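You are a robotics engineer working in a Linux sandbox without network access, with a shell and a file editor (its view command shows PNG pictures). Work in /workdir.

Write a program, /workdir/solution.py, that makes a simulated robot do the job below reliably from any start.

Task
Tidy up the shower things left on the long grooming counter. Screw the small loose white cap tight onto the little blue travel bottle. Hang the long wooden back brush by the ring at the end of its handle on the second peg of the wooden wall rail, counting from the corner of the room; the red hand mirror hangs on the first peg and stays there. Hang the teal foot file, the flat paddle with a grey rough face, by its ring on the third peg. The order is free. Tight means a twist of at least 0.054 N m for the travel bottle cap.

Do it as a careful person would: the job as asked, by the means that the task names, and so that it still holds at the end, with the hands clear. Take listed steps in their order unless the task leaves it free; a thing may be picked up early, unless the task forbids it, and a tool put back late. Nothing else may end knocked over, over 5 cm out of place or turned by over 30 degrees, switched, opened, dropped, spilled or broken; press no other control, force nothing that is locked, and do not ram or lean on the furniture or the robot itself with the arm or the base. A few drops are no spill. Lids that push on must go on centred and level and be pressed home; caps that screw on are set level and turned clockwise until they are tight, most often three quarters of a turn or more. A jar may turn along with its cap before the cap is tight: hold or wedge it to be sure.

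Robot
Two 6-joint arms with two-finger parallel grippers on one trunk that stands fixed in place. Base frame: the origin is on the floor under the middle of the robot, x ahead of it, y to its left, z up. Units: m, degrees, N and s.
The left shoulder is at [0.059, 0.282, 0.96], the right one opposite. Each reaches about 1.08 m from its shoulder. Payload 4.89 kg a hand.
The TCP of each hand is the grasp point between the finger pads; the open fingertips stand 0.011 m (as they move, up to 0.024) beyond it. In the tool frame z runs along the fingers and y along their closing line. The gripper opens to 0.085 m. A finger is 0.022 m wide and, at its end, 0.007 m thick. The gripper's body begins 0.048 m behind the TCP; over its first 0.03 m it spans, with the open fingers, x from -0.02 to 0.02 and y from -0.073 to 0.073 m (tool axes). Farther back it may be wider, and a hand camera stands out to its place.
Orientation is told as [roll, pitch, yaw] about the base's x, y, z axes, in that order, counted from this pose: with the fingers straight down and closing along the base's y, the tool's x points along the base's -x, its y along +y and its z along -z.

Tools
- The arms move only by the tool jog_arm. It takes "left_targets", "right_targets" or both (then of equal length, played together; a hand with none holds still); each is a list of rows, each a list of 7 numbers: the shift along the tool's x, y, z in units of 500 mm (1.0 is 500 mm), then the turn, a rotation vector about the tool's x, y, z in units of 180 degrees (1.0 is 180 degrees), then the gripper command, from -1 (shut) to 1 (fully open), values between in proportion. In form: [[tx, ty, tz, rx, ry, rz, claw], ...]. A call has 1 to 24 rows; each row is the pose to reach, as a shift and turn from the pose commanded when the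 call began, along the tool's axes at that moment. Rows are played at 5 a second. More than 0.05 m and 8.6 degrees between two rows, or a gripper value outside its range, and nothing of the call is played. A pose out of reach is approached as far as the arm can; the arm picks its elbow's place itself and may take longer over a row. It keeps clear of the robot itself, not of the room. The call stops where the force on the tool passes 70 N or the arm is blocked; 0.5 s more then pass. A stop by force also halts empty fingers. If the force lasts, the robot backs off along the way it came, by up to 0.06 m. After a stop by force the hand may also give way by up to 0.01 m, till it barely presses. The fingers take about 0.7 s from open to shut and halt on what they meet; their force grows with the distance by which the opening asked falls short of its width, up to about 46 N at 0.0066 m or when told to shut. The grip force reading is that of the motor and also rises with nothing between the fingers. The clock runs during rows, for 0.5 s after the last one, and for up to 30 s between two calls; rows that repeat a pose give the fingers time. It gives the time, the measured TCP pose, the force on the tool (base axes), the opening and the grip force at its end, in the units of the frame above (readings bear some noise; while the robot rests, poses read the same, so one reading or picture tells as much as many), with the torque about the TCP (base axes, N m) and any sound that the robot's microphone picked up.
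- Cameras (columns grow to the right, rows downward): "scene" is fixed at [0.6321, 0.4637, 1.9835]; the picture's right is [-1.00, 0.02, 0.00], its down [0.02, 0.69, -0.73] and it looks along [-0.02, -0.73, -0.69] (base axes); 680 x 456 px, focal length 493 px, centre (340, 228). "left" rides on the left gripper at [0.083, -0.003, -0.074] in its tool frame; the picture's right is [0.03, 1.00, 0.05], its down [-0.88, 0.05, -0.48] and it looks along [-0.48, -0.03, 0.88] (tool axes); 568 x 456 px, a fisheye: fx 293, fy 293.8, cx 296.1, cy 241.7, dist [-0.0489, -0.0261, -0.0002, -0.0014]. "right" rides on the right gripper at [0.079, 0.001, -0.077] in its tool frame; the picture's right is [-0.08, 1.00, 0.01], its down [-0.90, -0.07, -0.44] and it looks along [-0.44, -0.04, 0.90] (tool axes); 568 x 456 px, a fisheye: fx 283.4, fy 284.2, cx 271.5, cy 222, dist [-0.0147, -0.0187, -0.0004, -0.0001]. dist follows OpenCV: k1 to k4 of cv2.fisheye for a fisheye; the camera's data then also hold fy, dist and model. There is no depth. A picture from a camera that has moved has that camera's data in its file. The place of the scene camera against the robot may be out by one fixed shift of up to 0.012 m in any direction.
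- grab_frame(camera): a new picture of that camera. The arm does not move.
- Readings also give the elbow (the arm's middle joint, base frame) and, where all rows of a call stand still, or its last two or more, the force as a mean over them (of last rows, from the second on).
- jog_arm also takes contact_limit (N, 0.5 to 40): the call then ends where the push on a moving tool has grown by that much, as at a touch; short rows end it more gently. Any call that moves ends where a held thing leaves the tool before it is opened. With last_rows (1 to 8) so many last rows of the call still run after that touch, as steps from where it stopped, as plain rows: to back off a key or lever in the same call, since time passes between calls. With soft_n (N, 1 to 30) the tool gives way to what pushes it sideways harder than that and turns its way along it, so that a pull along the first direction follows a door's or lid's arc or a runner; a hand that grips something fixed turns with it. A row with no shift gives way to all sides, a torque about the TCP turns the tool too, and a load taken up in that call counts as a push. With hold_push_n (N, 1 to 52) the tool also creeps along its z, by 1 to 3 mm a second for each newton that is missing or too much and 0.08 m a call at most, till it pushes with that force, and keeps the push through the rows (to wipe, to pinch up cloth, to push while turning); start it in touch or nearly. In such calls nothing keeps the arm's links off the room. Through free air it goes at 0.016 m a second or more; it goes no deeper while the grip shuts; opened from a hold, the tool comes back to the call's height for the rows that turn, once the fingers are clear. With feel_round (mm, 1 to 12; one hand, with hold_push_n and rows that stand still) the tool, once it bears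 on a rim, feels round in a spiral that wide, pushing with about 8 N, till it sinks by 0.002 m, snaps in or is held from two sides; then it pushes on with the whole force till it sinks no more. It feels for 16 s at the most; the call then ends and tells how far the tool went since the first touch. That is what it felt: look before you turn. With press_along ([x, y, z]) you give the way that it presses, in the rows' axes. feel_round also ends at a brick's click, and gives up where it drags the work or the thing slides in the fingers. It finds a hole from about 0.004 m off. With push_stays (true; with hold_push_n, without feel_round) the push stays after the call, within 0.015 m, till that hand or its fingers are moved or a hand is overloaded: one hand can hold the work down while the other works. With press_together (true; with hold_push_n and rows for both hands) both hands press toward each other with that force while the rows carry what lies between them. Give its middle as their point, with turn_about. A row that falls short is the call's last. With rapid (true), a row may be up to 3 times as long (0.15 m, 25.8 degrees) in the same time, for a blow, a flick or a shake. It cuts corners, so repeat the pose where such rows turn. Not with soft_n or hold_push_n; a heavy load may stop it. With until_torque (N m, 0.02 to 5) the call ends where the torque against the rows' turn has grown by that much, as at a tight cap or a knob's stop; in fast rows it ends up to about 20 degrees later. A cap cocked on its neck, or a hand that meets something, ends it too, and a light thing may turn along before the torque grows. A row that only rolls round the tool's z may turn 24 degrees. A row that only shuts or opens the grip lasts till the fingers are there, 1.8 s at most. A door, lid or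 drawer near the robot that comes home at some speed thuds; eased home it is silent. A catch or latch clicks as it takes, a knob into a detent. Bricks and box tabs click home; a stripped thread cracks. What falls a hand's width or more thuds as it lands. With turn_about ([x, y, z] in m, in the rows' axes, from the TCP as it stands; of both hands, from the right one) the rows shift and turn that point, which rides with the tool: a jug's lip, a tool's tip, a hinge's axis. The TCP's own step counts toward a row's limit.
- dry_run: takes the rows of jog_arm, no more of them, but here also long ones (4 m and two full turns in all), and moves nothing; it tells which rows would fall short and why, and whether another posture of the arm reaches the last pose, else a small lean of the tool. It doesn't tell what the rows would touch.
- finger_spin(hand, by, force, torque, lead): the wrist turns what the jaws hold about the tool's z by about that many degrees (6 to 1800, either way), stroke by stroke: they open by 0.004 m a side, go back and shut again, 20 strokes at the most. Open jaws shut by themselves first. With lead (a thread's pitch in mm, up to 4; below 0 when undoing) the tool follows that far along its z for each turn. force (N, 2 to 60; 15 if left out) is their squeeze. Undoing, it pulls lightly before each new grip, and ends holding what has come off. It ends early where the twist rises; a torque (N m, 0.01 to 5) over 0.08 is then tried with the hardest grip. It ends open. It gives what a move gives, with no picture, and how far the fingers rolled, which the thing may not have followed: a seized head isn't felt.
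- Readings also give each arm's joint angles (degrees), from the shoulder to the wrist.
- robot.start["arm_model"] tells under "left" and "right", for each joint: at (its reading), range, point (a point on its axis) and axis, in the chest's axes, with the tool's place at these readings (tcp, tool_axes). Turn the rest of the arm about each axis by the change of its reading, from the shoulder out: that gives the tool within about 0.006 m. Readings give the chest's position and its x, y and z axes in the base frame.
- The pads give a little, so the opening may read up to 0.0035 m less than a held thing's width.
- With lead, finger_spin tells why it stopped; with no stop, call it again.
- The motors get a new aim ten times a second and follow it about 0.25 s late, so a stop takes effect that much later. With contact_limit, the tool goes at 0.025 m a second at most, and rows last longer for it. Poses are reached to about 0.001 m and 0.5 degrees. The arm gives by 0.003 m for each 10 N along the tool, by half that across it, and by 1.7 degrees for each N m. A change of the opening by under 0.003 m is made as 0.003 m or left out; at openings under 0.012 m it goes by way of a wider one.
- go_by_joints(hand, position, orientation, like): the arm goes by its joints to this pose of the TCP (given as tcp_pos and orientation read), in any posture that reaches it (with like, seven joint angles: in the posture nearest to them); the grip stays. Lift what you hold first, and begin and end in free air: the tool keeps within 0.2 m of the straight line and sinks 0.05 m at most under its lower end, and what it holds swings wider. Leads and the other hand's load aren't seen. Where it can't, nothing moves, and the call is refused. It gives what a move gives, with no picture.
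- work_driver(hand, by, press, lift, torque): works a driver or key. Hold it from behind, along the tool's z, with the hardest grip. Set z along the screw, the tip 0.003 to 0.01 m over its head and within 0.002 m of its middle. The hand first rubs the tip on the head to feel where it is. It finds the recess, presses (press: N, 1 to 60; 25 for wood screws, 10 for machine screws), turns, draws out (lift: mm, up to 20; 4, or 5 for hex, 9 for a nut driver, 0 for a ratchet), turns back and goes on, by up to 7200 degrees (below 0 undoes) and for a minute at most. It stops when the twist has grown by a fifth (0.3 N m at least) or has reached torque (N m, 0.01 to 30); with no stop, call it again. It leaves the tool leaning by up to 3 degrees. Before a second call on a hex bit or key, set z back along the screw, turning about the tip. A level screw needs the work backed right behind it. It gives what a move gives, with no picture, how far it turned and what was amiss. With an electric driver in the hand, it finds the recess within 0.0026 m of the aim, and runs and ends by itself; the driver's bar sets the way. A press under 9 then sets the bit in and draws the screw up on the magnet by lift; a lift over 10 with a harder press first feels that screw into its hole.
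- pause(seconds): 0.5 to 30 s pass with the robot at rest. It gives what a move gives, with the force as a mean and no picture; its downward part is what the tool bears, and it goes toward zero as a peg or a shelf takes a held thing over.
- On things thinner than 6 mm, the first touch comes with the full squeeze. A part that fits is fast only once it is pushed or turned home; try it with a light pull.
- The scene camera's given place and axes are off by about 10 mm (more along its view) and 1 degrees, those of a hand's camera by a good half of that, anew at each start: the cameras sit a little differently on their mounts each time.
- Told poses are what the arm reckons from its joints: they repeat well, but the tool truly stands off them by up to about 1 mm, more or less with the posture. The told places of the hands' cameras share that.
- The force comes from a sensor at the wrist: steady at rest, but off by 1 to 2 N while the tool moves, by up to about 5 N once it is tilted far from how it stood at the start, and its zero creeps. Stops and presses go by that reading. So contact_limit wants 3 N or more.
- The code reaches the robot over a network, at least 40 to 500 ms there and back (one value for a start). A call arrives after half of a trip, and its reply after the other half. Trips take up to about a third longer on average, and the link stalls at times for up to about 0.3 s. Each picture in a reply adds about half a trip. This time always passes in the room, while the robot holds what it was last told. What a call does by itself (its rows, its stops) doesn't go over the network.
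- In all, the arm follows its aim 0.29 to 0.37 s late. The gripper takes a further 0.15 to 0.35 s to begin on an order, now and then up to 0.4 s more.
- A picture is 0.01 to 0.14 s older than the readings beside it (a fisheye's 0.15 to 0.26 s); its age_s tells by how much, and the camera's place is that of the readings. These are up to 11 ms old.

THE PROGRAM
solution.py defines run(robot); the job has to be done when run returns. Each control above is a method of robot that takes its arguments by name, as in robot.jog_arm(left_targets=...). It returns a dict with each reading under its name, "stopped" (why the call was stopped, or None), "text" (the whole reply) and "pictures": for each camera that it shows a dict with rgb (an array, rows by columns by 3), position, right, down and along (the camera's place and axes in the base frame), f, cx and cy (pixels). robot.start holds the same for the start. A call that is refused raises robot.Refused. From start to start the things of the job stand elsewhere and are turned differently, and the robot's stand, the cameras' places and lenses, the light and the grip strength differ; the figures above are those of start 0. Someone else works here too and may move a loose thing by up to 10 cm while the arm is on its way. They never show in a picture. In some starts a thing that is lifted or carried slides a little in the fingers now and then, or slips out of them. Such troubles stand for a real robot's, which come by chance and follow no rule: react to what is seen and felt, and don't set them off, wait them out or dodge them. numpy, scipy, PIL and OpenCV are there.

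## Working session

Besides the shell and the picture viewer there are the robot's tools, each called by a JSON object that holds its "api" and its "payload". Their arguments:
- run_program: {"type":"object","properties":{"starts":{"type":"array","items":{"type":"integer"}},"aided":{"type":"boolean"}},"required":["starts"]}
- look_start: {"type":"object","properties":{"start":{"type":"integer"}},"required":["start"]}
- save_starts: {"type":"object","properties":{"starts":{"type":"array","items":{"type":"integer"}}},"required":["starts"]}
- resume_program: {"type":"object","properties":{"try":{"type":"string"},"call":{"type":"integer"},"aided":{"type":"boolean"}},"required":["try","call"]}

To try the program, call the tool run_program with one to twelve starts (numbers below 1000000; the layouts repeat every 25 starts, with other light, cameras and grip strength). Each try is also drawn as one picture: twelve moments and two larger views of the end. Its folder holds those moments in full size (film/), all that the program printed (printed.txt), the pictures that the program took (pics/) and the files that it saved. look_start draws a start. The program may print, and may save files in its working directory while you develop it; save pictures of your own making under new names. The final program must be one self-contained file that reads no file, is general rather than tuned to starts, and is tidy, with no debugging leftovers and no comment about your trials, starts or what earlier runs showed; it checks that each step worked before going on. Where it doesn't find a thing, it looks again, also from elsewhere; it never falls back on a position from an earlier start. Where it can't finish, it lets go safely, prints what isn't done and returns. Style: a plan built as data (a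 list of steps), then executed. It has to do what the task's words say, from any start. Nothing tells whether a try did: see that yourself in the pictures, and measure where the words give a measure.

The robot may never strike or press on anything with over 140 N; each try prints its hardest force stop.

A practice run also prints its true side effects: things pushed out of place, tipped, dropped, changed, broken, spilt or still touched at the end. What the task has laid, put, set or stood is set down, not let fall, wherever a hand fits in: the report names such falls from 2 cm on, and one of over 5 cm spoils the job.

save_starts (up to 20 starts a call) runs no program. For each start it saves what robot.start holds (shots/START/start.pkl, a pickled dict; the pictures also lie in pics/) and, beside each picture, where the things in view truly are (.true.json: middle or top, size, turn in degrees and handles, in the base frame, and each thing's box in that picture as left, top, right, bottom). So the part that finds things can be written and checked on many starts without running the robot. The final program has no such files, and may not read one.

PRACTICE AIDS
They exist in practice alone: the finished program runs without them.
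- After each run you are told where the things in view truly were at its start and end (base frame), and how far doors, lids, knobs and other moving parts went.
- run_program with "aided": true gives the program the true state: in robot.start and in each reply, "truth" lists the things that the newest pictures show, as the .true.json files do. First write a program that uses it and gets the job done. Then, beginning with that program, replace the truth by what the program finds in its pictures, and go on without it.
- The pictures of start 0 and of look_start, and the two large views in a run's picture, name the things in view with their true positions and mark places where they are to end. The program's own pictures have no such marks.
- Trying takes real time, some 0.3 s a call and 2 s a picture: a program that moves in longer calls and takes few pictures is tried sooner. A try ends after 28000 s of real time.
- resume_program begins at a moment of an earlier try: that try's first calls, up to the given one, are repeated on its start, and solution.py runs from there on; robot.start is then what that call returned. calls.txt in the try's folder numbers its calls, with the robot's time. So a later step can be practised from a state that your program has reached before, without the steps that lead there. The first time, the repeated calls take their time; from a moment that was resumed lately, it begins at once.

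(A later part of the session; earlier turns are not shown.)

```bash
cd /workdir/dev; sed -n 1,380p p6_job.py
```

```text
HOVER = 0.125
CARRY = 0.145
ROLL_STOP = -165
PITCH = 0.0027
TIGHT = 0.054
SURVEYS = {
    "front": (((0.03, 0.28, 0.30), 180, 0, -20), ((0.14, 0.58, 0.30), 90, 0, -15),
              ((0.0, 0.60, 0.32), 190, 0, 12), ((0.12, 0.32, 0.30), 270, 15, 15)),
    "back": (((0.10, 0.40, 0.26), -45, 50), ((0.10, 0.20, 0.30), -70, 36), ((0.22, 0.19, 0.24), -55, 38),
             ((0.33, 0.22, 0.30), -75, 32), ((0.28, 0.42, 0.30), -60, 42), ((0.2, 0.62, 0.30), 0, 30)),
}


def looking_down(eye, yaw, lean=0, side=0):
    axes = turn(UP, yaw) @ turn(Y, -lean) @ turn(X, side + 180)
    return pose(eye - axes @ EYE, axes)


def looking_at_wall(eye, yaw, tilt):
    axes = turn(UP, yaw) @ turn(X, tilt) @ frame(eye, -Y, UP)[:3, :3] @ turn(UP, 20)
    return pose(eye - axes @ EYE, axes)


def above(point, height, yaw):
    return frame(point + UP * height, -UP, heading(yaw))


def clear_of(tool, bottle):
    """Whether a hand that is down at the counter has room beside the bottle, if one was sighted."""
    if bottle is None:
        return True
    x, y, z = carry(np.linalg.inv(tool), np.linspace(bottle.point, bottle.point + UP * BOTTLE_HEIGHT, 5)).T
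    return np.all((np.abs(y) > 0.066) | np.where(z > -0.07, np.abs(x) > 0.036, np.abs(x - 0.022) > 0.095))


def on_corner(tool, height):
    """A leaning hand, raised or lowered till its fingertips' lower corner is at the height."""
    return shifted(tool, UP * (height - carry(tool, [(-0.011, 0, FINGERTIPS), (0.011, 0, FINGERTIPS)])[:, 2].min()))


def ring_on(peg, depth, yaw, tilt, slant):
    """The pose of a ring at a depth behind the peg's ball, turned so that the arm can hold it there."""
    return peg @ pose(-Y * depth, turn(Y, slant) @ turn(UP, yaw) @ turn(X, tilt)) @ frame((0, 0, 0), Y, UP)


@dataclass
class Load:
    """A thing in the right hand: its pose in the tool's axes, and the tool's pose and width when it was taken."""
    held: Sighting
    taken_at: np.ndarray
    width: float

    @property
    def ends(self):
        return carry(self.held.place, [(0, 0, 0), (-self.held.shape.length, 0, 0)])


class Job:
    """What is known of the room so far, and the steps that can be done in it."""

    def __init__(self, robot):
        self.robot, self.readings = robot, dict(robot.start)
        self.right, self.left = Arm(robot, self.readings, "right"), Arm(robot, self.readings, "left")
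        self.room = self.calibration = self.pegs = self.load = self.bottle_home = self.bottle = self.left_rest = None
        self.overview, self.first_pictures, self.aside = {}, [], np.zeros(3)
        self.moved, self.hung, self.blocked = set(), set(), []

    # Looking

    def rest(self, seconds=0.5):
        self.readings.update(self.robot.pause(seconds=seconds))

    def look(self):
        self.rest()
        picture = self.robot.grab_frame(camera="right")["pictures"]["right"]
        return View(picture, self.calibration.mount if self.calibration else np.zeros(6), self.right.tool)

    def look_from(self, tool):
        """A picture from the pose, or from as much nearer to the counter's clear middle as the hand needs."""
        inward = (self.hub(0)[:3, 3] - tool[:3, 3]) * (1, 1, 0)
        for share in np.linspace(0, 1, 21):
            near = self.right.within_reach(shifted(tool, inward * share))
            if self.right.has_room(near, self.room):
                break
        self.travel(near)
        return self.look()

    def survey(self, part="front"):
        """Pictures of a part of the counter; they are kept till something is moved or goes amiss."""
        if part not in self.overview:
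            self.right.opening = 0.085
            self.overview[part] = [self.look_from(self.room @ looking_down(eye + self.aside, *angles))
                                   for eye, *angles in SURVEYS[part]]
        return self.overview[part]

    def seek(self, shape):
        """A thing's sighting, or None; a long one that may have fallen is also sought by what has changed."""
        found = find_on_counter(self.survey(), shape.name, self.room)
        if shape.length and shape.name in self.moved and self.first_pictures and not (found and found.support > 0.8):
            views = [self.look_from(view.tool) for view in self.first_pictures]
            self.overview["back"] = views[len(SURVEYS["front"]):]
            found = find_fallen(views, self.first_pictures, shape, self.room) or found
        return found or find_on_counter(self.survey("back"), shape.name, self.room)

    def find(self, shape):
        found = self.seek(shape)
        if found is None:
            raise Setback(f"the {shape.name} is not to be seen")
        return found

    def find_again(self, thing, view):
        found = find_on_counter([view], thing.shape.name, self.room, thing)
        if found is None:
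            raise Setback(f"the {thing.shape.name} is not where it was")
        return found

    def follow(self, thing, hover):
        """Looks at a thing from the pose that hover gives for it, till it is where it was last seen."""
        if not self.load:
            self.right.opening = thing.shape.opening
        for _ in range(3):
            last, thing = thing, self.find_again(thing, self.look_from(hover(thing)))
            if np.all(np.less(gap(last.place, thing.place), (0.012, 5))):
                return thing
        raise Setback(f"the {thing.shape.name} does not stay in its place")

    def confirm(self, thing):
        """A last look, from close by, at a thing that is about to be taken."""
        found = fit([self.look()], thing, (0.003, 0.003, 0, 0, 0, not thing.shape.round, 0.02), (10, 4, 2))
        if found.support < 0.35 or gap(found.place, thing.place)[0] > 0.006:
            raise Setback(f"the {thing.shape.name} is not where it was")

    def bare_spot(self, near, radius, suits, length=0.0):
        """The nearest point that suits and has so much room round it, over a length along the counter."""
        points, free = bare_spots(self.survey(), self.room)
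        free = ndimage.minimum_filter1d(free, 1 + int(length / np.linalg.norm(points[1, 0] - points[0, 0])), axis=0)
        for spot in sorted(points[free > min(radius, 0.7 * free.max())], key=lambda point: np.linalg.norm(point - near)):
            if suits(spot):
                return spot
        raise Setback("there is no bare place on the counter")

    # Moving

    def hub(self, yaw, height=0.2):
        """A pose over the clear middle of the counter's front; a long load is centred there."""
        middle = -self.load.ends[:, 0].mean() if self.load else 0
        return self.room @ above(np.array([0.12, 0.45, 0.0]) + heading(yaw) * middle, height, yaw)

    def over(self, point, height, roll):
        """The right hand's pose, fingers down over a point, with its last joint at the given angle."""
        swing = np.degrees(np.arcsin(self.right.chain.offset / np.linalg.norm((point - self.right.shoulder)[:2])))
        return above(point, height, bearing(point - self.right.shoulder) - swing - roll + 180)

    def travel(self, goal, arm=None):
        """Swings a hand through free air to a pose, or as near to it as the arm reaches."""
        arm = arm or self.right
        goal, load = arm.within_reach(goal), self.load.ends if arm is self.right and self.load else ()
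        yaw = bearing(arm.tool[:3, 1] @ self.room[:3, :3]) + 90
        for stop in [self.left_rest] if arm is self.left else [self.hub(yaw), self.hub(-90, 0.24), self.hub(-90, 0.3)]:
            if not arm.way_is_clear(goal, self.room, load):
                self._swing(arm, arm.within_reach(stop), load)
        self._swing(arm, goal, load)

    def _swing(self, arm, goal, load):
        if not arm.way_is_clear(goal, self.room, load):
            raise Setback(f"the {arm.side} arm has no clear way")
        arm.swing(arm.posture(goal), 0.025 if self.load else 0.04)

    def glide(self, by, **options):
        """Shifts the right hand as straight as its reach allows."""
        way = line(self.right.tool, shifted(self.right.tool, by), 0.012)
        return self.right.play([self.right.within_reach(step) for step in way], **options)

    def rise(self, height):
        missing = self.room[2, 3] + height - self.right.tool[2, 3]
        if missing > 0.005:
            self.glide(UP * missing)

    def take(self, thing, grasp, in_view=True):
        """Comes down on a thing, and checks that the fingers shut on its width."""
        self.right.opening = thing.shape.opening
        self.travel(shifted(grasp, UP * 0.1))
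        self.right.move(self.right.within_reach(shifted(grasp, UP * 0.05)), 0.02)
        if in_view:
            self.confirm(thing)
        if self.right.move(grasp, 0.004, contact_limit=5) and gap(self.right.tool, grasp)[0] > 0.0045:
            raise Setback(f"the fingers met something beside the {thing.shape.name}")
        self.right.grip(thing.squeeze)
        if abs(self.right.read("width") - thing.shape.width) > 0.005:
            raise Setback(f"the fingers missed the {thing.shape.name}")
        held = np.linalg.inv(self.right.tool) @ thing.place
        slope = np.degrees(np.arctan2(held[2, 0], held[0, 0]))
        held = pose(held[:3, 3] * (1, 0, 1), turn(Y, -slope) @ turn(X, 180))
        self.load, self.overview = Load(replace(thing, place=held), grasp, self.right.read("width")), {}
        self.moved.add(thing.shape.name)

    def check_load(self):
        if abs(self.right.read("width") - self.load.width) > 0.002:
            raise Setback(f"the {self.load.held.shape.name} has slipped")

    def set_down(self, at):
        """Lowers the load till the counter bears it, with the tool near the given pose, and lets go."""
        self.right.move(shifted(at, UP * 0.016), 0.005, contact_limit=5)
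        self.right.move(shifted(at, -UP * 0.002), 0.002, contact_limit=3)
        self.let_go()
        self.rise(CARRY)

    def let_go(self):
        self.load = None
        self.right.grip(max(self.right.read("width") + 0.016, 0.036))

    def recover(self):
        """Lets go of everything safely, brings the hands into free air, and shifts the places to look from."""
        tool = np.linalg.inv(self.room) @ self.right.tool
        if self.load and self.right.read("width") < self.right.opening + 0.0015 or not self.load:
            self.let_go()
        elif self.bottle and self.right.move(shifted(self.right.tool, UP * 0.012), 0.0008, contact_limit=5):
            self.let_go()
        if tool[1, 3] < 0.16 and tool[2, 3] > 0.25:
            self.right.move(self.right.within_reach(self.right.tool @ pose(-UP * 0.1)), 0.01)
        if not self.load or self.load.held.shape.name != BOTTLE.name:
            self.rise(CARRY)
        self.release_bottle()
        if self.load:
            if self.load.held.shape.name != BOTTLE.name:
                self.travel(shifted(self.load.taken_at, UP * 0.1))
            self.set_down(self.load.taken_at)
        self.overview, self.aside = {}, turn(UP, 120) @ self.aside + (0.02, 0.02, 0.01)

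    # Getting to know the room

    def park_left(self):
        """Turns the left wrist over, so that the hand can come in level, and leaves it out of the way."""
        self.left.opening = 0.05
        if self.left.joints[4] > 0:
            self.left.swing(np.array([-30, -20, 95, 75, 90, 0]))
            self.left.swing(np.array([-30, -20, 95, -5, 25, 0]))
        self.left.change_posture(np.array([-30, -20, 95, -25, -25, 0]))
        self.left_rest = self.left.tool

    def find_counter(self):
        views = [self.look()]
        tool = self.right.tool
        self.right.move(shifted(tool, (0, 0.15, 0) if tool[1, 3] < -0.17 else (0.04, -0.17, -0.02)))
        views.append(self.look())
        self.room = find_room(views, counter_height(*views), np.arange(-60, 61, 1.5))

    def calibrate(self):
        calibration = Calibration(self.room)
        for view in self.survey():
            calibration.add(view)
        calibration.solve()
        self.calibration, self.room[2, 3] = calibration, calibration.height

    def feel_height(self, spot):
        self.right.move(self.over(spot, FINGERTIPS + 0.035, 0), 0.02)
        if (not self.right.move(self.over(spot, FINGERTIPS + 0.008, 0), 0.004, contact_limit=4)
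                and not self.right.move(self.over(spot, FINGERTIPS - 0.012, 0), 0.001, contact_limit=3)):
            raise Setback("the counter was not felt")
        height = self.right.tool[2, 3] - FINGERTIPS
        self.rise(FINGERTIPS + 0.035)
        return height

    def touch_counter(self):
        """Feels the counter's height at two places with the shut fingertips, which also settles the camera's place."""
        bottle = self.find_bottle().point
        spot = self.bare_spot(self.hub(0)[:3, 3], 0.055, lambda point: np.linalg.norm(point - bottle) > 0.13)
        self.right.opening = 0.0
        view = self.look_from(self.over(spot, CARRY, 0))
        heights = [self.feel_height(spot + self.room[:3, 0] * by) for by in (0.025, -0.025)]
        height = np.mean(heights)
        self.rise(CARRY)
        if np.ptp(heights) > 0.002 or abs(height - self.room[2, 3]) > 0.01:
            raise Setback("the counter was felt at another height than it was seen")
        self.calibration.height, self.calibration.doubt, self.room[2, 3] = height, 0.0001, height
        self.calibration.add(view)
        self.calibration.solve()

    def picture_counter(self):
        self.first_pictures = [view for part in SURVEYS for view in self.survey(part)]

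    def find_pegs(self):
        self.right.opening = 0.03
        views = [self.look_from(self.room @ looking_at_wall(self.aside + (0.0, 0.33, 0.52), 56, 10))]
        rail = find_rail(views[0], self.room)
        for offset, yaw, tilt in (((-0.155, 0.2, 0.06), 45, 15), ((0.0, 0.21, 0.02), 40, 5)):
            views.append(self.look_from(self.room @ looking_at_wall(rail + offset + self.aside / 2, yaw, tilt)))
        self.pegs = find_pegs(views, self.room, rail)

    # Long things

    def handle_grasp(self, thing, bottle):
        """For a long thing that lies in the open, a grasp to hang it by, down to the counter; else None."""
        from_ring = thing.shape.grasp
        inward, _, height = carry(np.linalg.inv(self.room) @ thing.place, -X * from_ring)
        if inward > 0.265 or height > 0.018 or abs(thing.place[2, 0]) > 0.12:
            return None
        for twist, more in itertools.product((0, 5, -5), (0, -0.01, 0.012, -0.02)):
            spot = carry(thing.place, -X * (from_ring + more))
            tips = above(spot, self.room[2, 3] - spot[2] + 0.0003 * (1 + abs(twist)), bearing(thing.place[:3, 0]))
            grasp = tips @ pose(axes=turn(X, twist)) @ pose(-UP * FINGERTIPS)
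            if (self.right.reaches(grasp, shifted(grasp, UP * 0.035)) and self.right.has_room(grasp, self.room)
                    and clear_of(grasp, bottle)):
                return grasp
        return None

    def cross_grasp(self, place, from_ring, twist, lean, half):
        """A grasp across a handle, as deep as the counter lets it be, and how far it reaches past the handle's middle."""
        along = place[:3, 0]
        tips = frame(carry(place, -X * from_ring), along * along[2] - UP, along)
        tips = tips @ pose(axes=turn(X, twist) @ turn(UP, half) @ turn(Y, lean))
        corners = carry(tips, list(itertools.product((-0.011, 0.011), (-0.025, 0.025), [0])))
        depth = min((self.room[2, 3] + 0.0015 - corners[:, 2].min()) / tips[2, 2], 0.007)
        return tips @ pose(UP * (depth - FINGERTIPS)), depth + 0.011 * abs(np.tan(np.radians(lean)))

    def any_hold(self, thing, bottle):
        """The arguments of the most upright cross grasp that has room, and bare counter under its fingers; or None."""
        points, free = bare_spots(self.survey() + self.survey("back"), self.room)
        roll = np.degrees(np.arctan(thing.place[2, 1] / thing.place[2, 2]))

        def crowding(from_ring):
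            across = unit(np.cross(UP, thing.place[:3, 0])) * 0.022
            feet = carry(thing.place, -X * from_ring) + np.array([across, -across])
            return sum(max(0.016 - free[peak_of(-np.linalg.norm(points - foot, axis=2))], 0) for foot in feet)

        def cost(hold):
            from_ring, twist, lean, _ = hold
            return places[from_ring] + abs(twist) + 0.4 * abs(lean) + abs((roll - twist + 45) % 90 - 45)

        places = {from_ring: 2500 * crowding(from_ring) - 100 * from_ring
                  for from_ring in np.arange(thing.shape.neck - 0.016, 0.03, -0.012)
                  if all(np.linalg.norm(carry(thing.place, -X * from_ring) - point) > 0.007 for point in self.blocked)}
        for hold in sorted(itertools.product(places, range(-45, 46, 5), range(-36, 49, 12), (0, 180)), key=cost):
            grasp, depth = self.cross_grasp(thing.place, *hold)
            if (depth > 0.0005 and clear_of(grasp, bottle)
                    and all(self.right.has_room(shifted(grasp, UP * by), self.room) for by in (0, 0.1))):
                return hold
        return None

    def bring_into_the_open(self, thing, bottle):
        """Takes a long thing wherever its handle can be reached and lays it along the bare front of the counter."""
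        def laid_at(spot):
            along = self.room[:3, 1] * np.sign(thing.place[:3, 0] @ self.room[:3, 1])
            ring = spot + along * thing.shape.length / 2 + UP * HANDLE_THICKNESS / 2
            return replace(thing, place=frame(ring, UP, along))

        hold = self.any_hold(thing, bottle)
        if hold is None:
            self.drag_by_head(thing, bottle)
            return
        from_ring, _, lean, half = hold
        grasp = self.cross_grasp(thing.place, *hold)[0]
        laid = laid_at(self.bare_spot(self.hub(0)[:3, 3], 0.032, length=thing.shape.length,
                                      suits=lambda spot: self.handle_grasp(laid_at(spot), None) is not None))
        if abs(grasp[:3, 1] @ thing.place[:3, 2]) > 0.7:
            thing = replace(thing, shape=replace(thing.shape, width=HANDLE_THICKNESS))
        self.blocked.append(carry(thing.place, -X * from_ring))
        self.take(thing, grasp, in_view=False)
        self.blocked.clear()
        self.rise(CARRY)
        middle = carry(self.right.tool, self.load.ends).mean(axis=0)
        if self.glide(carry(self.room, (0.14, 0.42, 0.15)) - middle, contact_limit=6):
            raise Setback(f"the {thing.shape.name} met something on its way")
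        to = self.cross_grasp(laid.place, from_ring, 0, lean, half)[0]
        self.travel(shifted(to, UP * 0.13))
        self.set_down(self.right.within_reach(to))

    def drag_by_head(self, thing, bottle):
        """Presses the shut fingertips on a long thing's head and draws it toward the clear middle of the counter."""
        self.blocked.clear()
        head = carry(thing.place, -X * (thing.shape.length - 0.04)) + UP * 0.012
        toward = bearing(self.hub(0)[:3, 3] - head)
        pull = heading(toward) * 0.13
        for lean, aside in itertools.product(range(14, 55, 5), (0, 15, -15, 30, -30)):
            press = frame(head, turn(heading(toward + aside + 90), lean) @ -UP, UP) @ pose(-UP * FINGERTIPS)
            if all(self.right.has_room(shifted(press, by), self.room) for by in (UP * 0.05, -UP * 0.005, pull)):
                break
        else:
            raise Setback(f"the {thing.shape.name} cannot be reached")
        if not all(clear_of(tool, bottle) for tool in line(press, shifted(press, pull))):
```

```bash
cd /workdir/dev; sed -n 381,730p p6_job.py; cat p7_plan.py
```

```text
            self.clear_bottle_from(head, 0.42)
        self.right.opening, self.overview = 0.0, {}
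        self.travel(shifted(press, UP * 0.11 + pull / 2))
        self.right.move(shifted(press, UP * 0.04), 0.02)
        if not self.right.move(shifted(press, -UP * 0.01), 0.003, contact_limit=3):
            raise Setback(f"the {thing.shape.name} was not felt")
        down = -self.right.tool[2, :3]
        self.right.move(shifted(self.right.tool, pull), 0.006, hold_push_n=4, press_along=down.tolist())
        self.rise(CARRY)

    def pick_by_handle(self, shape):
        def hover(sighting):
            return above(carry(sighting.place, -X * (shape.grasp + 0.02)), HOVER, bearing(sighting.place[:3, 0]))

        for _ in range(5):
            thing, bottle = self.find(shape), find_on_counter(self.survey(), BOTTLE.name, self.room)
            if self.handle_grasp(thing, None) is not None:
                thing = self.follow(thing, hover)
                bottle = bottle and (find_on_counter([self.look()], BOTTLE.name, self.room, bottle) or bottle)
            grasp = self.handle_grasp(thing, bottle)
            if grasp is not None:
                self.take(thing, grasp)
                self.rise(CARRY)
                return
            if self.handle_grasp(thing, None) is not None:
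                self.clear_bottle_from(hover(thing)[:3, 3])
            self.bring_into_the_open(thing, bottle)
        raise Setback(f"the {shape.name} cannot be reached")

    # Hanging

    def measure_ring(self):
        """Finds anew how the ring lies in the hand, since it may have slid or sagged."""
        view, held = self.look(), self.load.held
        self.check_load()
        found = find_in_hand(view, held)
        if found.support < 0.7:
            raise Setback(f"the ring of the {held.shape.name} is not to be seen in the hand")
        held.place = np.linalg.inv(view.tool) @ found.place

    def holding_at(self, place):
        return place @ np.linalg.inv(self.load.held.place)

    def threading_way(self, peg):
        """Ring poses before the ball, just past it and on the shaft, as square and upright as the arm can hold them."""
        attitudes = itertools.product(np.arange(0, 46, 1.5), (8, 12, 16, 20), (0, -6, 8, 16))
        for attitude in sorted(attitudes, key=lambda a: np.hypot(*a[:2]) ** 2 / 40 + 0.3 * a[1] + 0.5 * abs(a[2])):
            over_ball = ring_on(peg, 0, *attitude)
            way = [over_ball @ pose(UP * 0.03), over_ball @ pose(-UP * 0.003), ring_on(peg, 0.031, *attitude)]
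            if self.right.reaches(*map(self.holding_at, way)):
                return way
        raise Setback("the peg is out of reach")

    def thread(self, peg):
        """Passes the ring over the peg and lowers it; tells whether the peg bears it, and backs out if not."""
        self.measure_ring()
        before, past, home = map(self.holding_at, self.threading_way(peg))
        self.right.move(before, 0.015)
        self.right.play(line(before, past, 0.003) + line(past, home, 0.004), contact_limit=6)
        depth = -carry(np.linalg.inv(peg) @ self.right.tool, self.load.held.point)[1]
        level = self.right.tool
        if depth > 0.016 and self.right.move(shifted(level, -UP * 0.016), 0.0015, contact_limit=3):
            return True
        self.right.play(line(self.right.tool, level, 0.004) + line(level, before, 0.006))
        return False

    def leave_hanging(self, peg):
        """Opens the fingers, eases the handle between them to the plumb, and backs away."""
        tool = self.right.tool
        ring = tool @ self.load.held.place
        pivot, slant = pose(ring[:3, 3], peg[:3, :3]), np.degrees(np.arcsin(ring[:3, 0] @ peg[:3, 0]))
        eased = (pivot @ pose(axes=turn(UP, yaw) @ turn(Y, -slant * share)) @ np.linalg.inv(pivot) @ tool
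                 for share, yaw in itertools.product(np.linspace(1, 0, 11), (0, 4, 8)))
        self.let_go()
        self.right.move(next(filter(self.right.reaches, eased), tool), 0.004, 3)
        self.right.move(self.right.within_reach(self.right.tool @ pose(-UP * 0.1)), 0.012)

    def look_at_rail(self, peg):
        return self.look_from(peg @ looking_at_wall(np.array([-0.12, 0.16, 0.02]), 40, 10))

    def hang(self, shape, number):
        peg = self.pegs[number]
        if number in self.hung and any(hangs_on(self.look_at_rail(peg), peg) for _ in range(2)):
            return
        self.hung.discard(number)
        self.pick_by_handle(shape)
        self.travel(self.hub(180, 0.16))
        self.travel(self.hub(-90))
        self.measure_ring()
        before = self.holding_at(self.threading_way(peg)[0])
        to_front = carry(np.linalg.inv(peg), self.hub(-90)[:3, 3])[0]
        self.travel(shifted(before, peg[:3, :3] @ (to_front + 0.02, 0.09, 0)))
        self.right.move(before, 0.03)
        if not any(self.thread(peg @ pose(0.003 * nudge)) for nudge in (0 * X, 0 * X, X, -X, UP, -UP)):
            raise Setback(f"the {shape.name} did not go onto its peg")
        self.hung.add(number)
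        self.leave_hanging(peg)
        if not any(hangs_on(self.look(), peg) for _ in range(3)):
            raise Setback(f"the {shape.name} is not to be seen on its peg")

    # Small things

    def pick_from_above(self, thing, bottle):
        if thing.shape.round:
            grasps = [self.over(thing.point, FINGERTIPS + 0.002, roll) for roll in range(-120, 90, 15)]
        else:
            grasps = [above(thing.point, FINGERTIPS + 0.002, bearing(thing.place[:3, 0]) + by) for by in (180, 0)]
        grasps = [grasp for grasp in grasps if self.right.has_room(grasp, self.room)]
        if not grasps:
            raise Setback(f"the {thing.shape.name} cannot be reached")
        grasp = next((grasp for grasp in grasps if clear_of(grasp, bottle)), None)
        if grasp is None:
            self.clear_bottle_from(thing.point)
        self.take(thing, grasp)
        self.rise(CARRY)
        self.check_load()

    def tipping_way(self, shape, spot, toward, bottle):
        """The hand's poses before and after it tips a thing on the spot toward a direction; None without room."""
        swept = spot + np.outer(np.linspace(-0.18, 0.18, 13), toward)
        if (bottle and np.linalg.norm(swept - bottle.point, axis=1).min() < 0.09
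                or carry(np.linalg.inv(self.room), swept)[:, 0].max() > 0.24):
            return None
        ahead, axis = toward * (0.0065 if shape.round else 0.0015), np.cross(UP, toward)
        edge = spot + toward * (BOTTLE_HEIGHT / 2 if shape is LYING_BOTTLE else 0)
        for camera, lean in ((toward, -53), (-toward, -37)):
            hand = frame(ahead + UP * (FINGERTIPS - 0.0025), -UP, camera)
            before = on_corner(pose(spot, turn(axis, lean)) @ hand, spot[2] + 0.0015)
            tipped = pose(spot - toward * shape.width / 2, turn(axis, 90)) @ shifted(before, -edge)
            after = max(tipped, on_corner(tipped, spot[2] + 0.0035), key=lambda tool: tool[2, 3])
            if all(self.right.reaches(shifted(tool, UP * 0.1)) and self.right.has_room(tool, self.room)
                   for tool in [before] + line(before, after)):
                return before, after
        return None

    def tip(self, thing, toward, bottle=None):
        """Tips a thing by a quarter turn, a round one any way; where there is no room, lays it where there is."""
        def any_way(spot, directions):
            return next(((direction, way) for direction in directions
                         if (way := self.tipping_way(thing.shape, spot, direction, bottle))), None)

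        here = any_way(thing.point, spokes(12) if thing.shape.round else [toward])
        if here:
            before, after = here[1]
            self.take(thing, before, in_view=thing.shape is not LYING_BOTTLE)
            self.right.move(shifted(before, UP * 0.02), 0.01)
            self.right.move(shifted(after, UP * 0.02), angle=5)
            self.set_down(after)
        else:
            spot = self.bare_spot(self.hub(0)[:3, 3], 0.05, lambda point: any_way(point, spokes(12)))
            way = turn(UP, 0 if thing.shape.round else bearing(any_way(spot, spokes(12))[0]) - bearing(toward))
            self.pick_from_above(thing, bottle)
            to = pose(spot, way) @ shifted(self.load.taken_at, -thing.point)
            self.travel(shifted(to, UP * 0.1))
            self.set_down(self.right.within_reach(to))

    # Moving the bottle

    def find_bottle(self):
        """The bottle's sighting; its home is where it last stood before it was moved or fell."""
        bottle = self.find(BOTTLE)
        if bottle.shape is LYING_BOTTLE:
            self.moved.add(BOTTLE.name)
        if self.bottle_home is None or BOTTLE.name not in self.moved:
            self.bottle_home = bottle.point
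        return bottle

    def upright_bottle(self):
        for _ in range(4):
            bottle = self.find_bottle()
            if bottle.shape is LYING_BOTTLE:
                bottle = self.follow(bottle, lambda seen: self.over(seen.point, CARRY, 0))
            if bottle.shape is not LYING_BOTTLE:
                return bottle
            self.tip(bottle, bottle.place[:3, 0])
        raise Setback("the bottle does not come to stand")

    def side_hold(self, spot):
        """The left hand's pose round a bottle that stands at the spot."""
        along = unit(heading(bearing(spot - self.left.shoulder)) - UP * 0.325)
        return frame(spot + UP * 0.043 - along * 0.01, along, UP)

    def can_cap_at(self, spot):
        return self.left.reaches(self.side_hold(spot) @ pose(UP * 0.01)) and self.right.reaches(self.over(spot, HOVER, 0))

    def carry_bottle(self, to):
        """Takes the bottle from above, carries it just clear of the counter and stands it at the spot."""
        bottle = self.follow(self.upright_bottle(), lambda seen: self.over(seen.point, CARRY, 0))
        way = (to - bottle.point) * (1, 1, 0)
        grasps = (self.over(bottle.point, 0.05, 0) @ pose(axes=turn(Y, -lean)) @ pose(-UP * 0.013)
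                  for lean in range(0, 25, 4))
        grasp = next((g for g in grasps if self.right.reaches(shifted(g, UP * 0.06), shifted(g, way + UP * 0.06))), None)
        if grasp is None:
            raise Setback("the bottle is out of reach")
        self.take(bottle, grasp)
        self.right.move(shifted(grasp, UP * 0.016), 0.006)
        if self.right.move(shifted(grasp, way + UP * 0.016), 0.005, contact_limit=5):
            raise Setback("the bottle met something on its way")
        self.check_load()
        self.set_down(shifted(grasp, way))
        if self.find_again(replace(bottle, place=pose(to)), self.look()).shape is LYING_BOTTLE:
            raise Setback("the bottle has fallen over")

    def shift_bottle(self, suits):
        near = self.upright_bottle().point
        self.carry_bottle(self.bare_spot(near, 0.04, lambda spot: suits(spot) and self.can_cap_at(spot)))

    def clear_bottle_from(self, point, distance=0.11):
        self.shift_bottle(lambda spot: np.linalg.norm((spot - point)[:2]) > distance)
        raise Setback("the bottle had to be moved out of the way first")

    def bring_bottle_within_reach(self):
        if not self.can_cap_at(self.upright_bottle().point):
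            self.shift_bottle(lambda spot: self.can_cap_at(spot + 0.02 * heading(bearing(spot))))

    def put_bottle_back(self):
        if BOTTLE.name in self.moved and np.linalg.norm(self.upright_bottle().point - self.bottle_home) > 0.02:
            self.carry_bottle(self.bottle_home)

    # Capping

    def inspect_cap(self, bottle):
        """Measures the cap from two opposite sides; gives its sighting and the way that its open end faces."""
        cap = (self.seek(CAP) or bottle) if CAP.name in self.moved else self.find(CAP)
        if np.linalg.norm(cap.point - bottle.point) < 0.045:
            self.clear_bottle_from(cap.point)
        cap = self.follow(cap, lambda seen: self.over(seen.point, HOVER, 60))
        yaw = bearing((self.right.tool if cap.shape.round else cap.place)[:3, 0])
        views = [self.look_from(above(cap.point, HOVER, yaw + half) @ pose(X * (0 if cap.shape.round else 0.06)))
                 for half in (0, 180)]
        cap = best_fit(views, [cap], (0.01, 0.01, 0.003, 0, 0, 0 if cap.shape.round else 8, 0.03))
        if cap.support < 0.6:
            raise Setback("the cap is not where it was")
        if cap.shape.round:
            mouth = UP if cap.shape is UPTURNED_CAP else -UP
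        else:
            ends = [hollowness(view, cap.place @ frame(UP * CAP_RADIUS + end * CAP_HEIGHT / 2, end, UP))
                    for view, end in zip(views, (X, -X))]
            mouth = cap.place[:3, 0] * np.sign(ends[0] - ends[1])
        cap.place[2, 3] = self.room[2, 3]
        return cap, mouth

    def hold_bottle(self, bottle):
        """Puts the left hand round the bottle, with the right one watching from above."""
        bottle = self.follow(bottle, lambda seen: self.over(seen.point, CARRY, -130) @ pose(-X * 0.01))
        if bottle.shape is LYING_BOTTLE or not self.can_cap_at(bottle.point):
            raise Setback("the bottle does not stand within reach")
        hold = self.side_hold(bottle.point)
        self.travel(shifted(hold, UP * 0.05) @ pose(-UP * 0.1), self.left)
        self.left.move(hold @ pose(-UP * 0.06), 0.02)
        self.confirm(bottle)
        if self.left.move(hold, 0.005, contact_limit=6):
            raise Setback("the left hand met something on its way to the bottle")
        self.left.grip(bottle.squeeze)
        view = self.look()
        view.open[:] = True
        held = fit([view], replace(bottle, shape=between_fingers(bottle.shape)), (0.003, 0.003, 0, 0, 0, 0, 0))
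        if self.left.read("width") < self.left.opening + 0.0015 or held.support < 0.4:
            raise Setback("the left hand missed the bottle")
        self.bottle = held

    def release_bottle(self):
        self.bottle = None
        if self.left_rest is not None and gap(self.left.tool, self.left_rest)[0] > 0.02:
            self.left.grip(0.05)
            self.left.move(self.left.tool @ pose(-UP * 0.07), 0.01)
            self.left.move(shifted(self.left.tool, UP * 0.08))
            self.left.swing(self.left.posture(self.left_rest))

    def on_neck(self, height, roll):
        return self.over(self.bottle.point, BOTTLE_HEIGHT * self.bottle.size + height, roll)

    def screw(self, degrees, angle, **options):
        return self.right.move(self.right.tool @ pose(UP * PITCH * degrees / 360, turn(UP, degrees)),
                               angle=angle, **options)

    def start_thread(self):
        """Feels the cap onto the neck and turns it; tells whether it then stands a light pull."""
        self.check_load()
        over = self.on_neck(0.036, ROLL_STOP) @ pose(-self.load.held.point * (1, 1, 0))
        self.right.move(over, 0.01)
        if not self.right.move(shifted(over, -UP * 0.022), 0.001, contact_limit=3):
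            raise Setback("the bottle's neck was not felt")
        self.right.play([self.right.tool] * 3, hold_push_n=6, feel_round=4)
        self.screw(110, 8, hold_push_n=6)
        low = self.right.tool
        engaged = self.right.move(shifted(low, UP * (over[2, 3] - low[2, 3])), 0.0008, contact_limit=5)
        if engaged:
            self.bottle.place[:2, 3] = low[:2, 3]
        return engaged

    def put_cap_on(self, bottle):
        for _ in range(6):
            cap, mouth = self.inspect_cap(bottle)
            if mouth[2] < -0.5:
                break
            self.tip(cap, mouth, bottle)
        else:
            raise Setback("the cap does not come to stand on its mouth")
        self.pick_from_above(cap, bottle)
        self.hold_bottle(bottle)
        if not any(self.start_thread() for _ in range(3)):
            raise Setback("the cap did not take the thread")
        self.let_go()

    def twist(self):
        """The torque against clockwise turning, as a mean of some readings at rest."""
        readings = []
        for _ in range(3):
            self.rest()
            readings.append(self.right.read("moment")[2])
        return np.mean(readings)

    def tighten_cap(self):
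        for _ in range(8):
            self.right.move(self.on_neck(0.016, ROLL_STOP), 0.005)
            self.right.grip(0.0)
            if abs(self.right.read("width") - 2 * CAP_RADIUS) > 0.004:
                raise Setback("the cap is not on the bottle")
            idle = self.twist()
            if self.screw(46, 2, until_torque=0.1) or self.screw(46, 2, until_torque=0.1):
                for _ in range(12):
                    self.screw(1.5, 1.5)
                    if self.right.read("moment")[2] - idle > 2.5 * TIGHT and self.twist() - idle > 2 * TIGHT:
                        return
            self.right.grip(0.032)
        raise Setback("the cap did not get tight")

    def close_bottle(self):
        self.bring_bottle_within_reach()
        bottle = self.upright_bottle()
        if bottle.shape is CAPPED_BOTTLE:
            self.hold_bottle(bottle)
            self.right.move(self.on_neck(0.04, ROLL_STOP))
        else:
            self.put_cap_on(bottle)
        self.tighten_cap()
        self.let_go()
        self.rise(CARRY)
        bottle = replace(bottle, place=self.bottle.place)
        self.release_bottle()
        if self.find_again(bottle, self.look()).shape is not CAPPED_BOTTLE:
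            raise Setback("the cap is not to be seen on the bottle")
@dataclass(frozen=True)
class Step:
    name: str
    action: object
    arguments: tuple = ()
    needs: str = None
    tries: int = 16


PLAN = [
    Step("park the left arm", Job.park_left),
    Step("find the counter", Job.find_counter),
    Step("calibrate the camera", Job.calibrate, needs="find the counter"),
    Step("feel the counter's height", Job.touch_counter, needs="calibrate the camera"),
    Step("picture the counter", Job.picture_counter, needs="calibrate the camera"),
    Step("find the pegs", Job.find_pegs, needs="calibrate the camera"),
    Step("hang the back brush", Job.hang, (BRUSH, 2), needs="find the pegs"),
    Step("hang the foot file", Job.hang, (FILE, 3), needs="find the pegs"),
    Step("screw the cap on", Job.close_bottle, needs="calibrate the camera"),
    Step("put the bottle back", Job.put_bottle_back, needs="calibrate the camera"),
    Step("see that the back brush still hangs", Job.hang, (BRUSH, 2), needs="hang the back brush"),
    Step("see that the foot file still hangs", Job.hang, (FILE, 3), needs="hang the foot file"),
]


def attempt(job, name, action, *arguments):
    try:
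        action(job, *arguments)
    except (Setback, job.robot.Refused, ValueError, IndexError, cv2.error) as trouble:
        print(f"{name}: {trouble}")
        return False
    return True


def run(robot):
    job, done = Job(robot), [None]
    for step in PLAN:
        for _ in range(step.tries if step.needs in done else 0):
            if attempt(job, step.name, step.action, *step.arguments):
                done.append(step.name)
                break
            if job.room is not None:
                attempt(job, "recover", Job.recover)
    undone = [step.name for step in PLAN if step.name not in done]
    print("Not done: " + ", ".join(undone) if undone else "All done.")
```

```bash
cd /workdir; ls runs | tail -12; for s in 4 8 10; do echo == $s; grep -n '!!!!\|BUG\|FAULT' runs/026_start$s/log.txt | cut -c1-170 | head -50; done; cat dev/wrap.py dev/x2.py
```

```text
025_start26
025_start31
025_start35
025_start36
025_start37
025_start7
026_start1
026_start10
026_start13
026_start3
026_start4
026_start8
== 4
81:!!!! INJECTED slide
84:!!!! hang the back brush: the back brush has slipped
276:!!!! hang the foot file: the fingers missed the foot file
319:!!!! INJECTED slide
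326:!!!! hang the foot file: the right hand fell short of [ 0.76 -0.49  1.31]
327:!!!! recover: a place is out of the right hand's reach
365:!!!! hang the foot file: the fingers met something beside the foot file
403:!!!! hang the foot file: the fingers met something beside the foot file
441:!!!! hang the foot file: the fingers met something beside the foot file
479:!!!! hang the foot file: the fingers met something beside the foot file
550:!!!! hang the foot file: the foot file cannot be reached
584:!!!! hang the foot file: the foot file cannot be reached
618:!!!! hang the foot file: the foot file cannot be reached
652:!!!! hang the foot file: the foot file cannot be reached
686:!!!! hang the foot file: the foot file cannot be reached
720:!!!! hang the foot file: the foot file cannot be reached
754:!!!! hang the foot file: the foot file cannot be reached
788:!!!! hang the foot file: the foot file cannot be reached
822:!!!! hang the foot file: the foot file cannot be reached
856:!!!! hang the foot file: the foot file cannot be reached
1020:!!!! Not done: hang the foot file, see that the foot file still hangs
== 8
83:!!!! INJECTED slide
86:!!!! hang the back brush: the back brush has slipped
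121:!!!! dragging
277:!!!! hang the back brush: the back brush cannot be reached
464:!!!! hang the back brush: the back brush cannot be reached
652:!!!! hang the back brush: the back brush cannot be reached
841:!!!! hang the back brush: the back brush cannot be reached
1027:!!!! hang the back brush: the back brush cannot be reached
1210:!!!! hang the back brush: the back brush cannot be reached
1393:!!!! hang the back brush: the back brush cannot be reached
1579:!!!! hang the back brush: the back brush cannot be reached
1769:!!!! hang the back brush: the back brush cannot be reached
1957:!!!! hang the back brush: the back brush cannot be reached
2142:!!!! hang the back brush: the back brush cannot be reached
2327:!!!! hang the back brush: the back brush cannot be reached
2512:!!!! hang the back brush: the back brush cannot be reached
2696:!!!! hang the back brush: the back brush cannot be reached
2885:!!!! hang the back brush: the back brush cannot be reached
2926:!!!! hang the foot file: INJECTED drop at 0.19 0.15 0.43
3076:!!!! Not done: hang the back brush, see that the back brush still hangs
== 10
82:!!!! hang the back brush: INJECTED drop at 0.27 0.14 0.41
117:!!!! dragging
155:!!!! hang the back brush: there is no bare place on the counter
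201:!!!! hang the back brush: the right hand fell short of [ 0.65 -0.27  1.02]
245:!!!! hang the back brush: there is no bare place on the counter
279:!!!! hang the back brush: there is no bare place on the counter
313:!!!! hang the back brush: there is no bare place on the counter
359:!!!! hang the back brush: the right hand fell short of [ 0.65 -0.27  1.03]
416:!!!! hang the back brush: the right hand fell short of [ 0.65 -0.27  1.03]
460:!!!! hang the back brush: there is no bare place on the counter
506:!!!! hang the back brush: the right hand fell short of [ 0.64 -0.28  1.02]
562:!!!! hang the back brush: the right hand fell short of [ 0.64 -0.28  1.02]
617:!!!! hang the back brush: the right hand fell short of [ 0.64 -0.28  1.02]
672:!!!! hang the back brush: the right hand fell short of [ 0.64 -0.28  1.02]
727:!!!! hang the back brush: the right hand fell short of [ 0.64 -0.28  1.02]
904:!!!! INJECTED slide
912:!!!! hang the foot file: the right hand fell short of [ 0.7  -0.59  1.32]
913:!!!! recover: a place is out of the right hand's reach
1069:!!!! All done.


# ---------------- development logging ----------------
import pickle, sys, time, traceback
_run = run


class _Proxy:
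    def __init__(s, robot):
        s.r, s.start, s.Refused, s.n, s.log, s.job, s.last = robot, robot.start, robot.Refused, 0, open("log.txt", "w"), None, {}

    def w(s, *a):
        print(*a, file=s.log, flush=True)

    def local(s, p):
        return np.round(np.array(p) * 1000, 1).tolist()

    def __getattr__(s, name):
        def call(**kw):
            r = getattr(s.r, name)(**kw)
            s.n += 1
            who = [f.name for f in traceback.extract_stack()[:-1]]
            who = [n for n in who[who.index("attempt") + 1 if "attempt" in who else 0:] if n not in ("play", "move", "swing", "_swing", "<genexpr>", "traced_call", "_faulty_play", "rest", "look_from", "look")]
            who = ">".join(who[-3:])
            if name == "grab_frame":
                pic = dict(r["pictures"][kw["camera"]]); pic["rgb"] = cv2.imencode(".png", np.ascontiguousarray(pic["rgb"]))[1]
                j = s.job
                pickle.dump(dict(pic=pic, tool=j.right.tool, truth=r.get("truth"), room=j.room, mount=j.calibration.mount if j.calibration else None, who=who, pegs=j.pegs, held=j.load and j.load.held.place), open(f"p{s.n:03d}.pkl", "wb"))
                s.w(s.n, "PIC", who)
            elif name != "pause" or "twist" in who:
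                d = "left" if "left_targets" in kw or kw.get("hand") == "left" else "right"
                text = " | ".join(l for l in r["text"].split("\n") if not l.startswith(("left_", "right_", "chest", "t:", "right joints", "left joints")))
                s.w(s.n, r["t"], who, d[0], {k: v for k, v in kw.items() if np.isscalar(v)} or "", s.local(r[d + "_tcp_pos"]), "q6", r[d + "_joint angles"][6], "F", r[d + "_contact_force"], "Mz", r[d + "_moment"][2], "w", r[d + "_width"], r[d + "_finger_force"], text.replace("; the commanded pose is now the measured one", "")[:200])
            for t in r.get("truth") or []:
                if any(k in t["name"] for k in ("back brush", "foot file", "travel")):
                    now = (t["centre"], t.get("yaw"), t.get("tilt"))
                    if s.last.get(t["name"]) != now:
                        s.last[t["name"]] = now
                        tool = pose(r["right_tcp_pos"], Rotation.from_euler("xyz", r["right_orientation"], degrees=True).as_matrix() @ FINGERS_DOWN) if "t" in r else s.job.right.tool
                        s.w("      TRUE", t["name"][-9:], s.local(now[0]), now[1:], "in hand", s.local(carry(np.linalg.inv(tool), now[0])))
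            r.pop("truth", None)
            return r
        return call


def run(robot):
    global print
    P = _Proxy(robot)
    init = Job.__init__
    def hooked(self, robot):
        P.job = self
        init(self, robot)
    Job.__init__ = hooked
    def trace(name, only=None):
        f = globals()[name]
        def traced_call(*a, **k):
            t = time.process_time(); r = f(*a, **k)
            if only is None or sys._getframe(1).f_code.co_name in only:
                if isinstance(r, Sighting):
                    P.w("   =", name, next((n for n, v in globals().items() if v is r.shape), r.shape.name), P.local(r.point), "yaw %.1f size %.3f support %.2f" % (bearing(r.place[:3, 0]), r.size, r.support), "in hand", P.local(carry(np.linalg.inv(P.job.right.tool), r.point)), "%.1fs" % (time.process_time() - t))
                else:
                    P.w("   =", name, {k: P.local(v[:3, 3]) for k, v in r.items()} if isinstance(r, dict) else np.round(r, 4).tolist() if isinstance(r, np.ndarray) else r)
            return r
        globals()[name] = traced_call
    for name in ("find_on_counter", "find_fallen", "best_fit", "find_pegs", "find_rail", "hangs_on", "hollowness", "counter_height"):
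        trace(name)
    trace("fit", ("confirm",))
    real = print
    def both(*a, **k):
        real(*a, **k)
        if "file" not in k:
            real("!!!!", *a, file=P.log, flush=True)
            if sys.exc_info()[0] not in (None, Setback): real("BUG", file=sys.stdout); real(traceback.format_exc(), file=P.log, flush=True)
    print = both
    _run(P)


# ---------------- fault injection (development only) ----------------
_POSES = [[0.2946, -0.3724, 1.4109], [0.3152, -0.3531, 1.4216], [0.2714, -0.3891, 1.4215], [0.3076, -0.2362, 1.4192], [0.2973, -0.3698, 1.4459], [0.2965, -0.2505, 1.4586], [0.3154, -0.3541, 1.429], [0.3266, -0.3443, 1.4065], [0.334, -0.1979, 1.415], [0.3221, -0.348, 1.4157], [0.2774, -0.3844, 1.418], [0.2842, -0.3793, 1.4465], [0.3163, -0.2249, 1.406], [0.2898, -0.3751, 1.41]]
_FAULTS = @FAULTS@
_S = {}
_play = Arm.play


def _faulty_play(arm, poses, **options):
    job = _S.get("job")
    if job and job.load and arm is job.right:
        for fault in _S["faults"]:
            if fault[0] == job.load.held.shape.name:
                for k, p in enumerate(poses):
                    a, n, z = carry(np.linalg.inv(job.room), p[:3, 3]); yaw = bearing(p[:3, 0] @ job.room[:3, :3]); held = job.bottle is not None
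                    if eval(fault[1]):
                        _S["faults"].remove(fault)
                        _play(arm, poses[:k + 1]); was = arm.opening
                        arm.opening = arm.read("width") + (0.003 if len(fault) > 2 else 0.025); _play(arm, [arm.tool] * 3)
                        arm.opening = was; _play(arm, [arm.tool])
                        if len(fault) > 2:
                            print("INJECTED slide"); return _play(arm, poses[k:], **options)
                        raise Setback("INJECTED drop at %.2f %.2f %.2f" % (a, n, z))
    return _play(arm, poses, **options)
Arm.play = _faulty_play


_any_hold = Job.any_hold
def _no_hold(job, *a):
    if ("drag",) in _S["faults"]:
        _S["faults"].remove(("drag",)); print("dragging"); return None
    return _any_hold(job, *a)
Job.any_hold = _no_hold


def _arm_faults(job):
    k = int(np.argmin(np.linalg.norm(np.array(_POSES) - job.robot.start["right_tcp_pos"], axis=1)))
    _S.update(job=job, faults=list(_FAULTS.get(k, [])))


def _tumble(job, times):
    bottle = job.find(BOTTLE)
    for k in range(times):
        cap, mouth = job.inspect_cap(bottle)
        job.tip(cap, -mouth, bottle)


def _topple(job, yaw):
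    bottle = job.follow(job.find(BOTTLE), lambda seen: job.over(seen.point, CARRY, 0))
    way = job.room[:3, :3] @ heading(yaw)
    job.right.opening = 0
    job.right.move(job.right.within_reach(job.over(bottle.point - way * 0.04, CARRY, 0)))
    job.right.move(job.right.within_reach(job.over(bottle.point - way * 0.04, 0.094, 0)), 0.02)
    job.right.move(job.right.within_reach(job.over(bottle.point + way * 0.025, 0.094, 0)), 0.015)
    job.rise(CARRY)
    job.overview = {}


def _mischief(job):
    for fault in list(_S["faults"]):
        if fault[0] in ("tumble", "topple"):
            globals()["_" + fault[0]](job, fault[1])
            _S["faults"].remove(fault)
PLAN.insert(8, Step("mischief", _mischief, tries=2))
PLAN.insert(0, Step("faults", _arm_faults))
```

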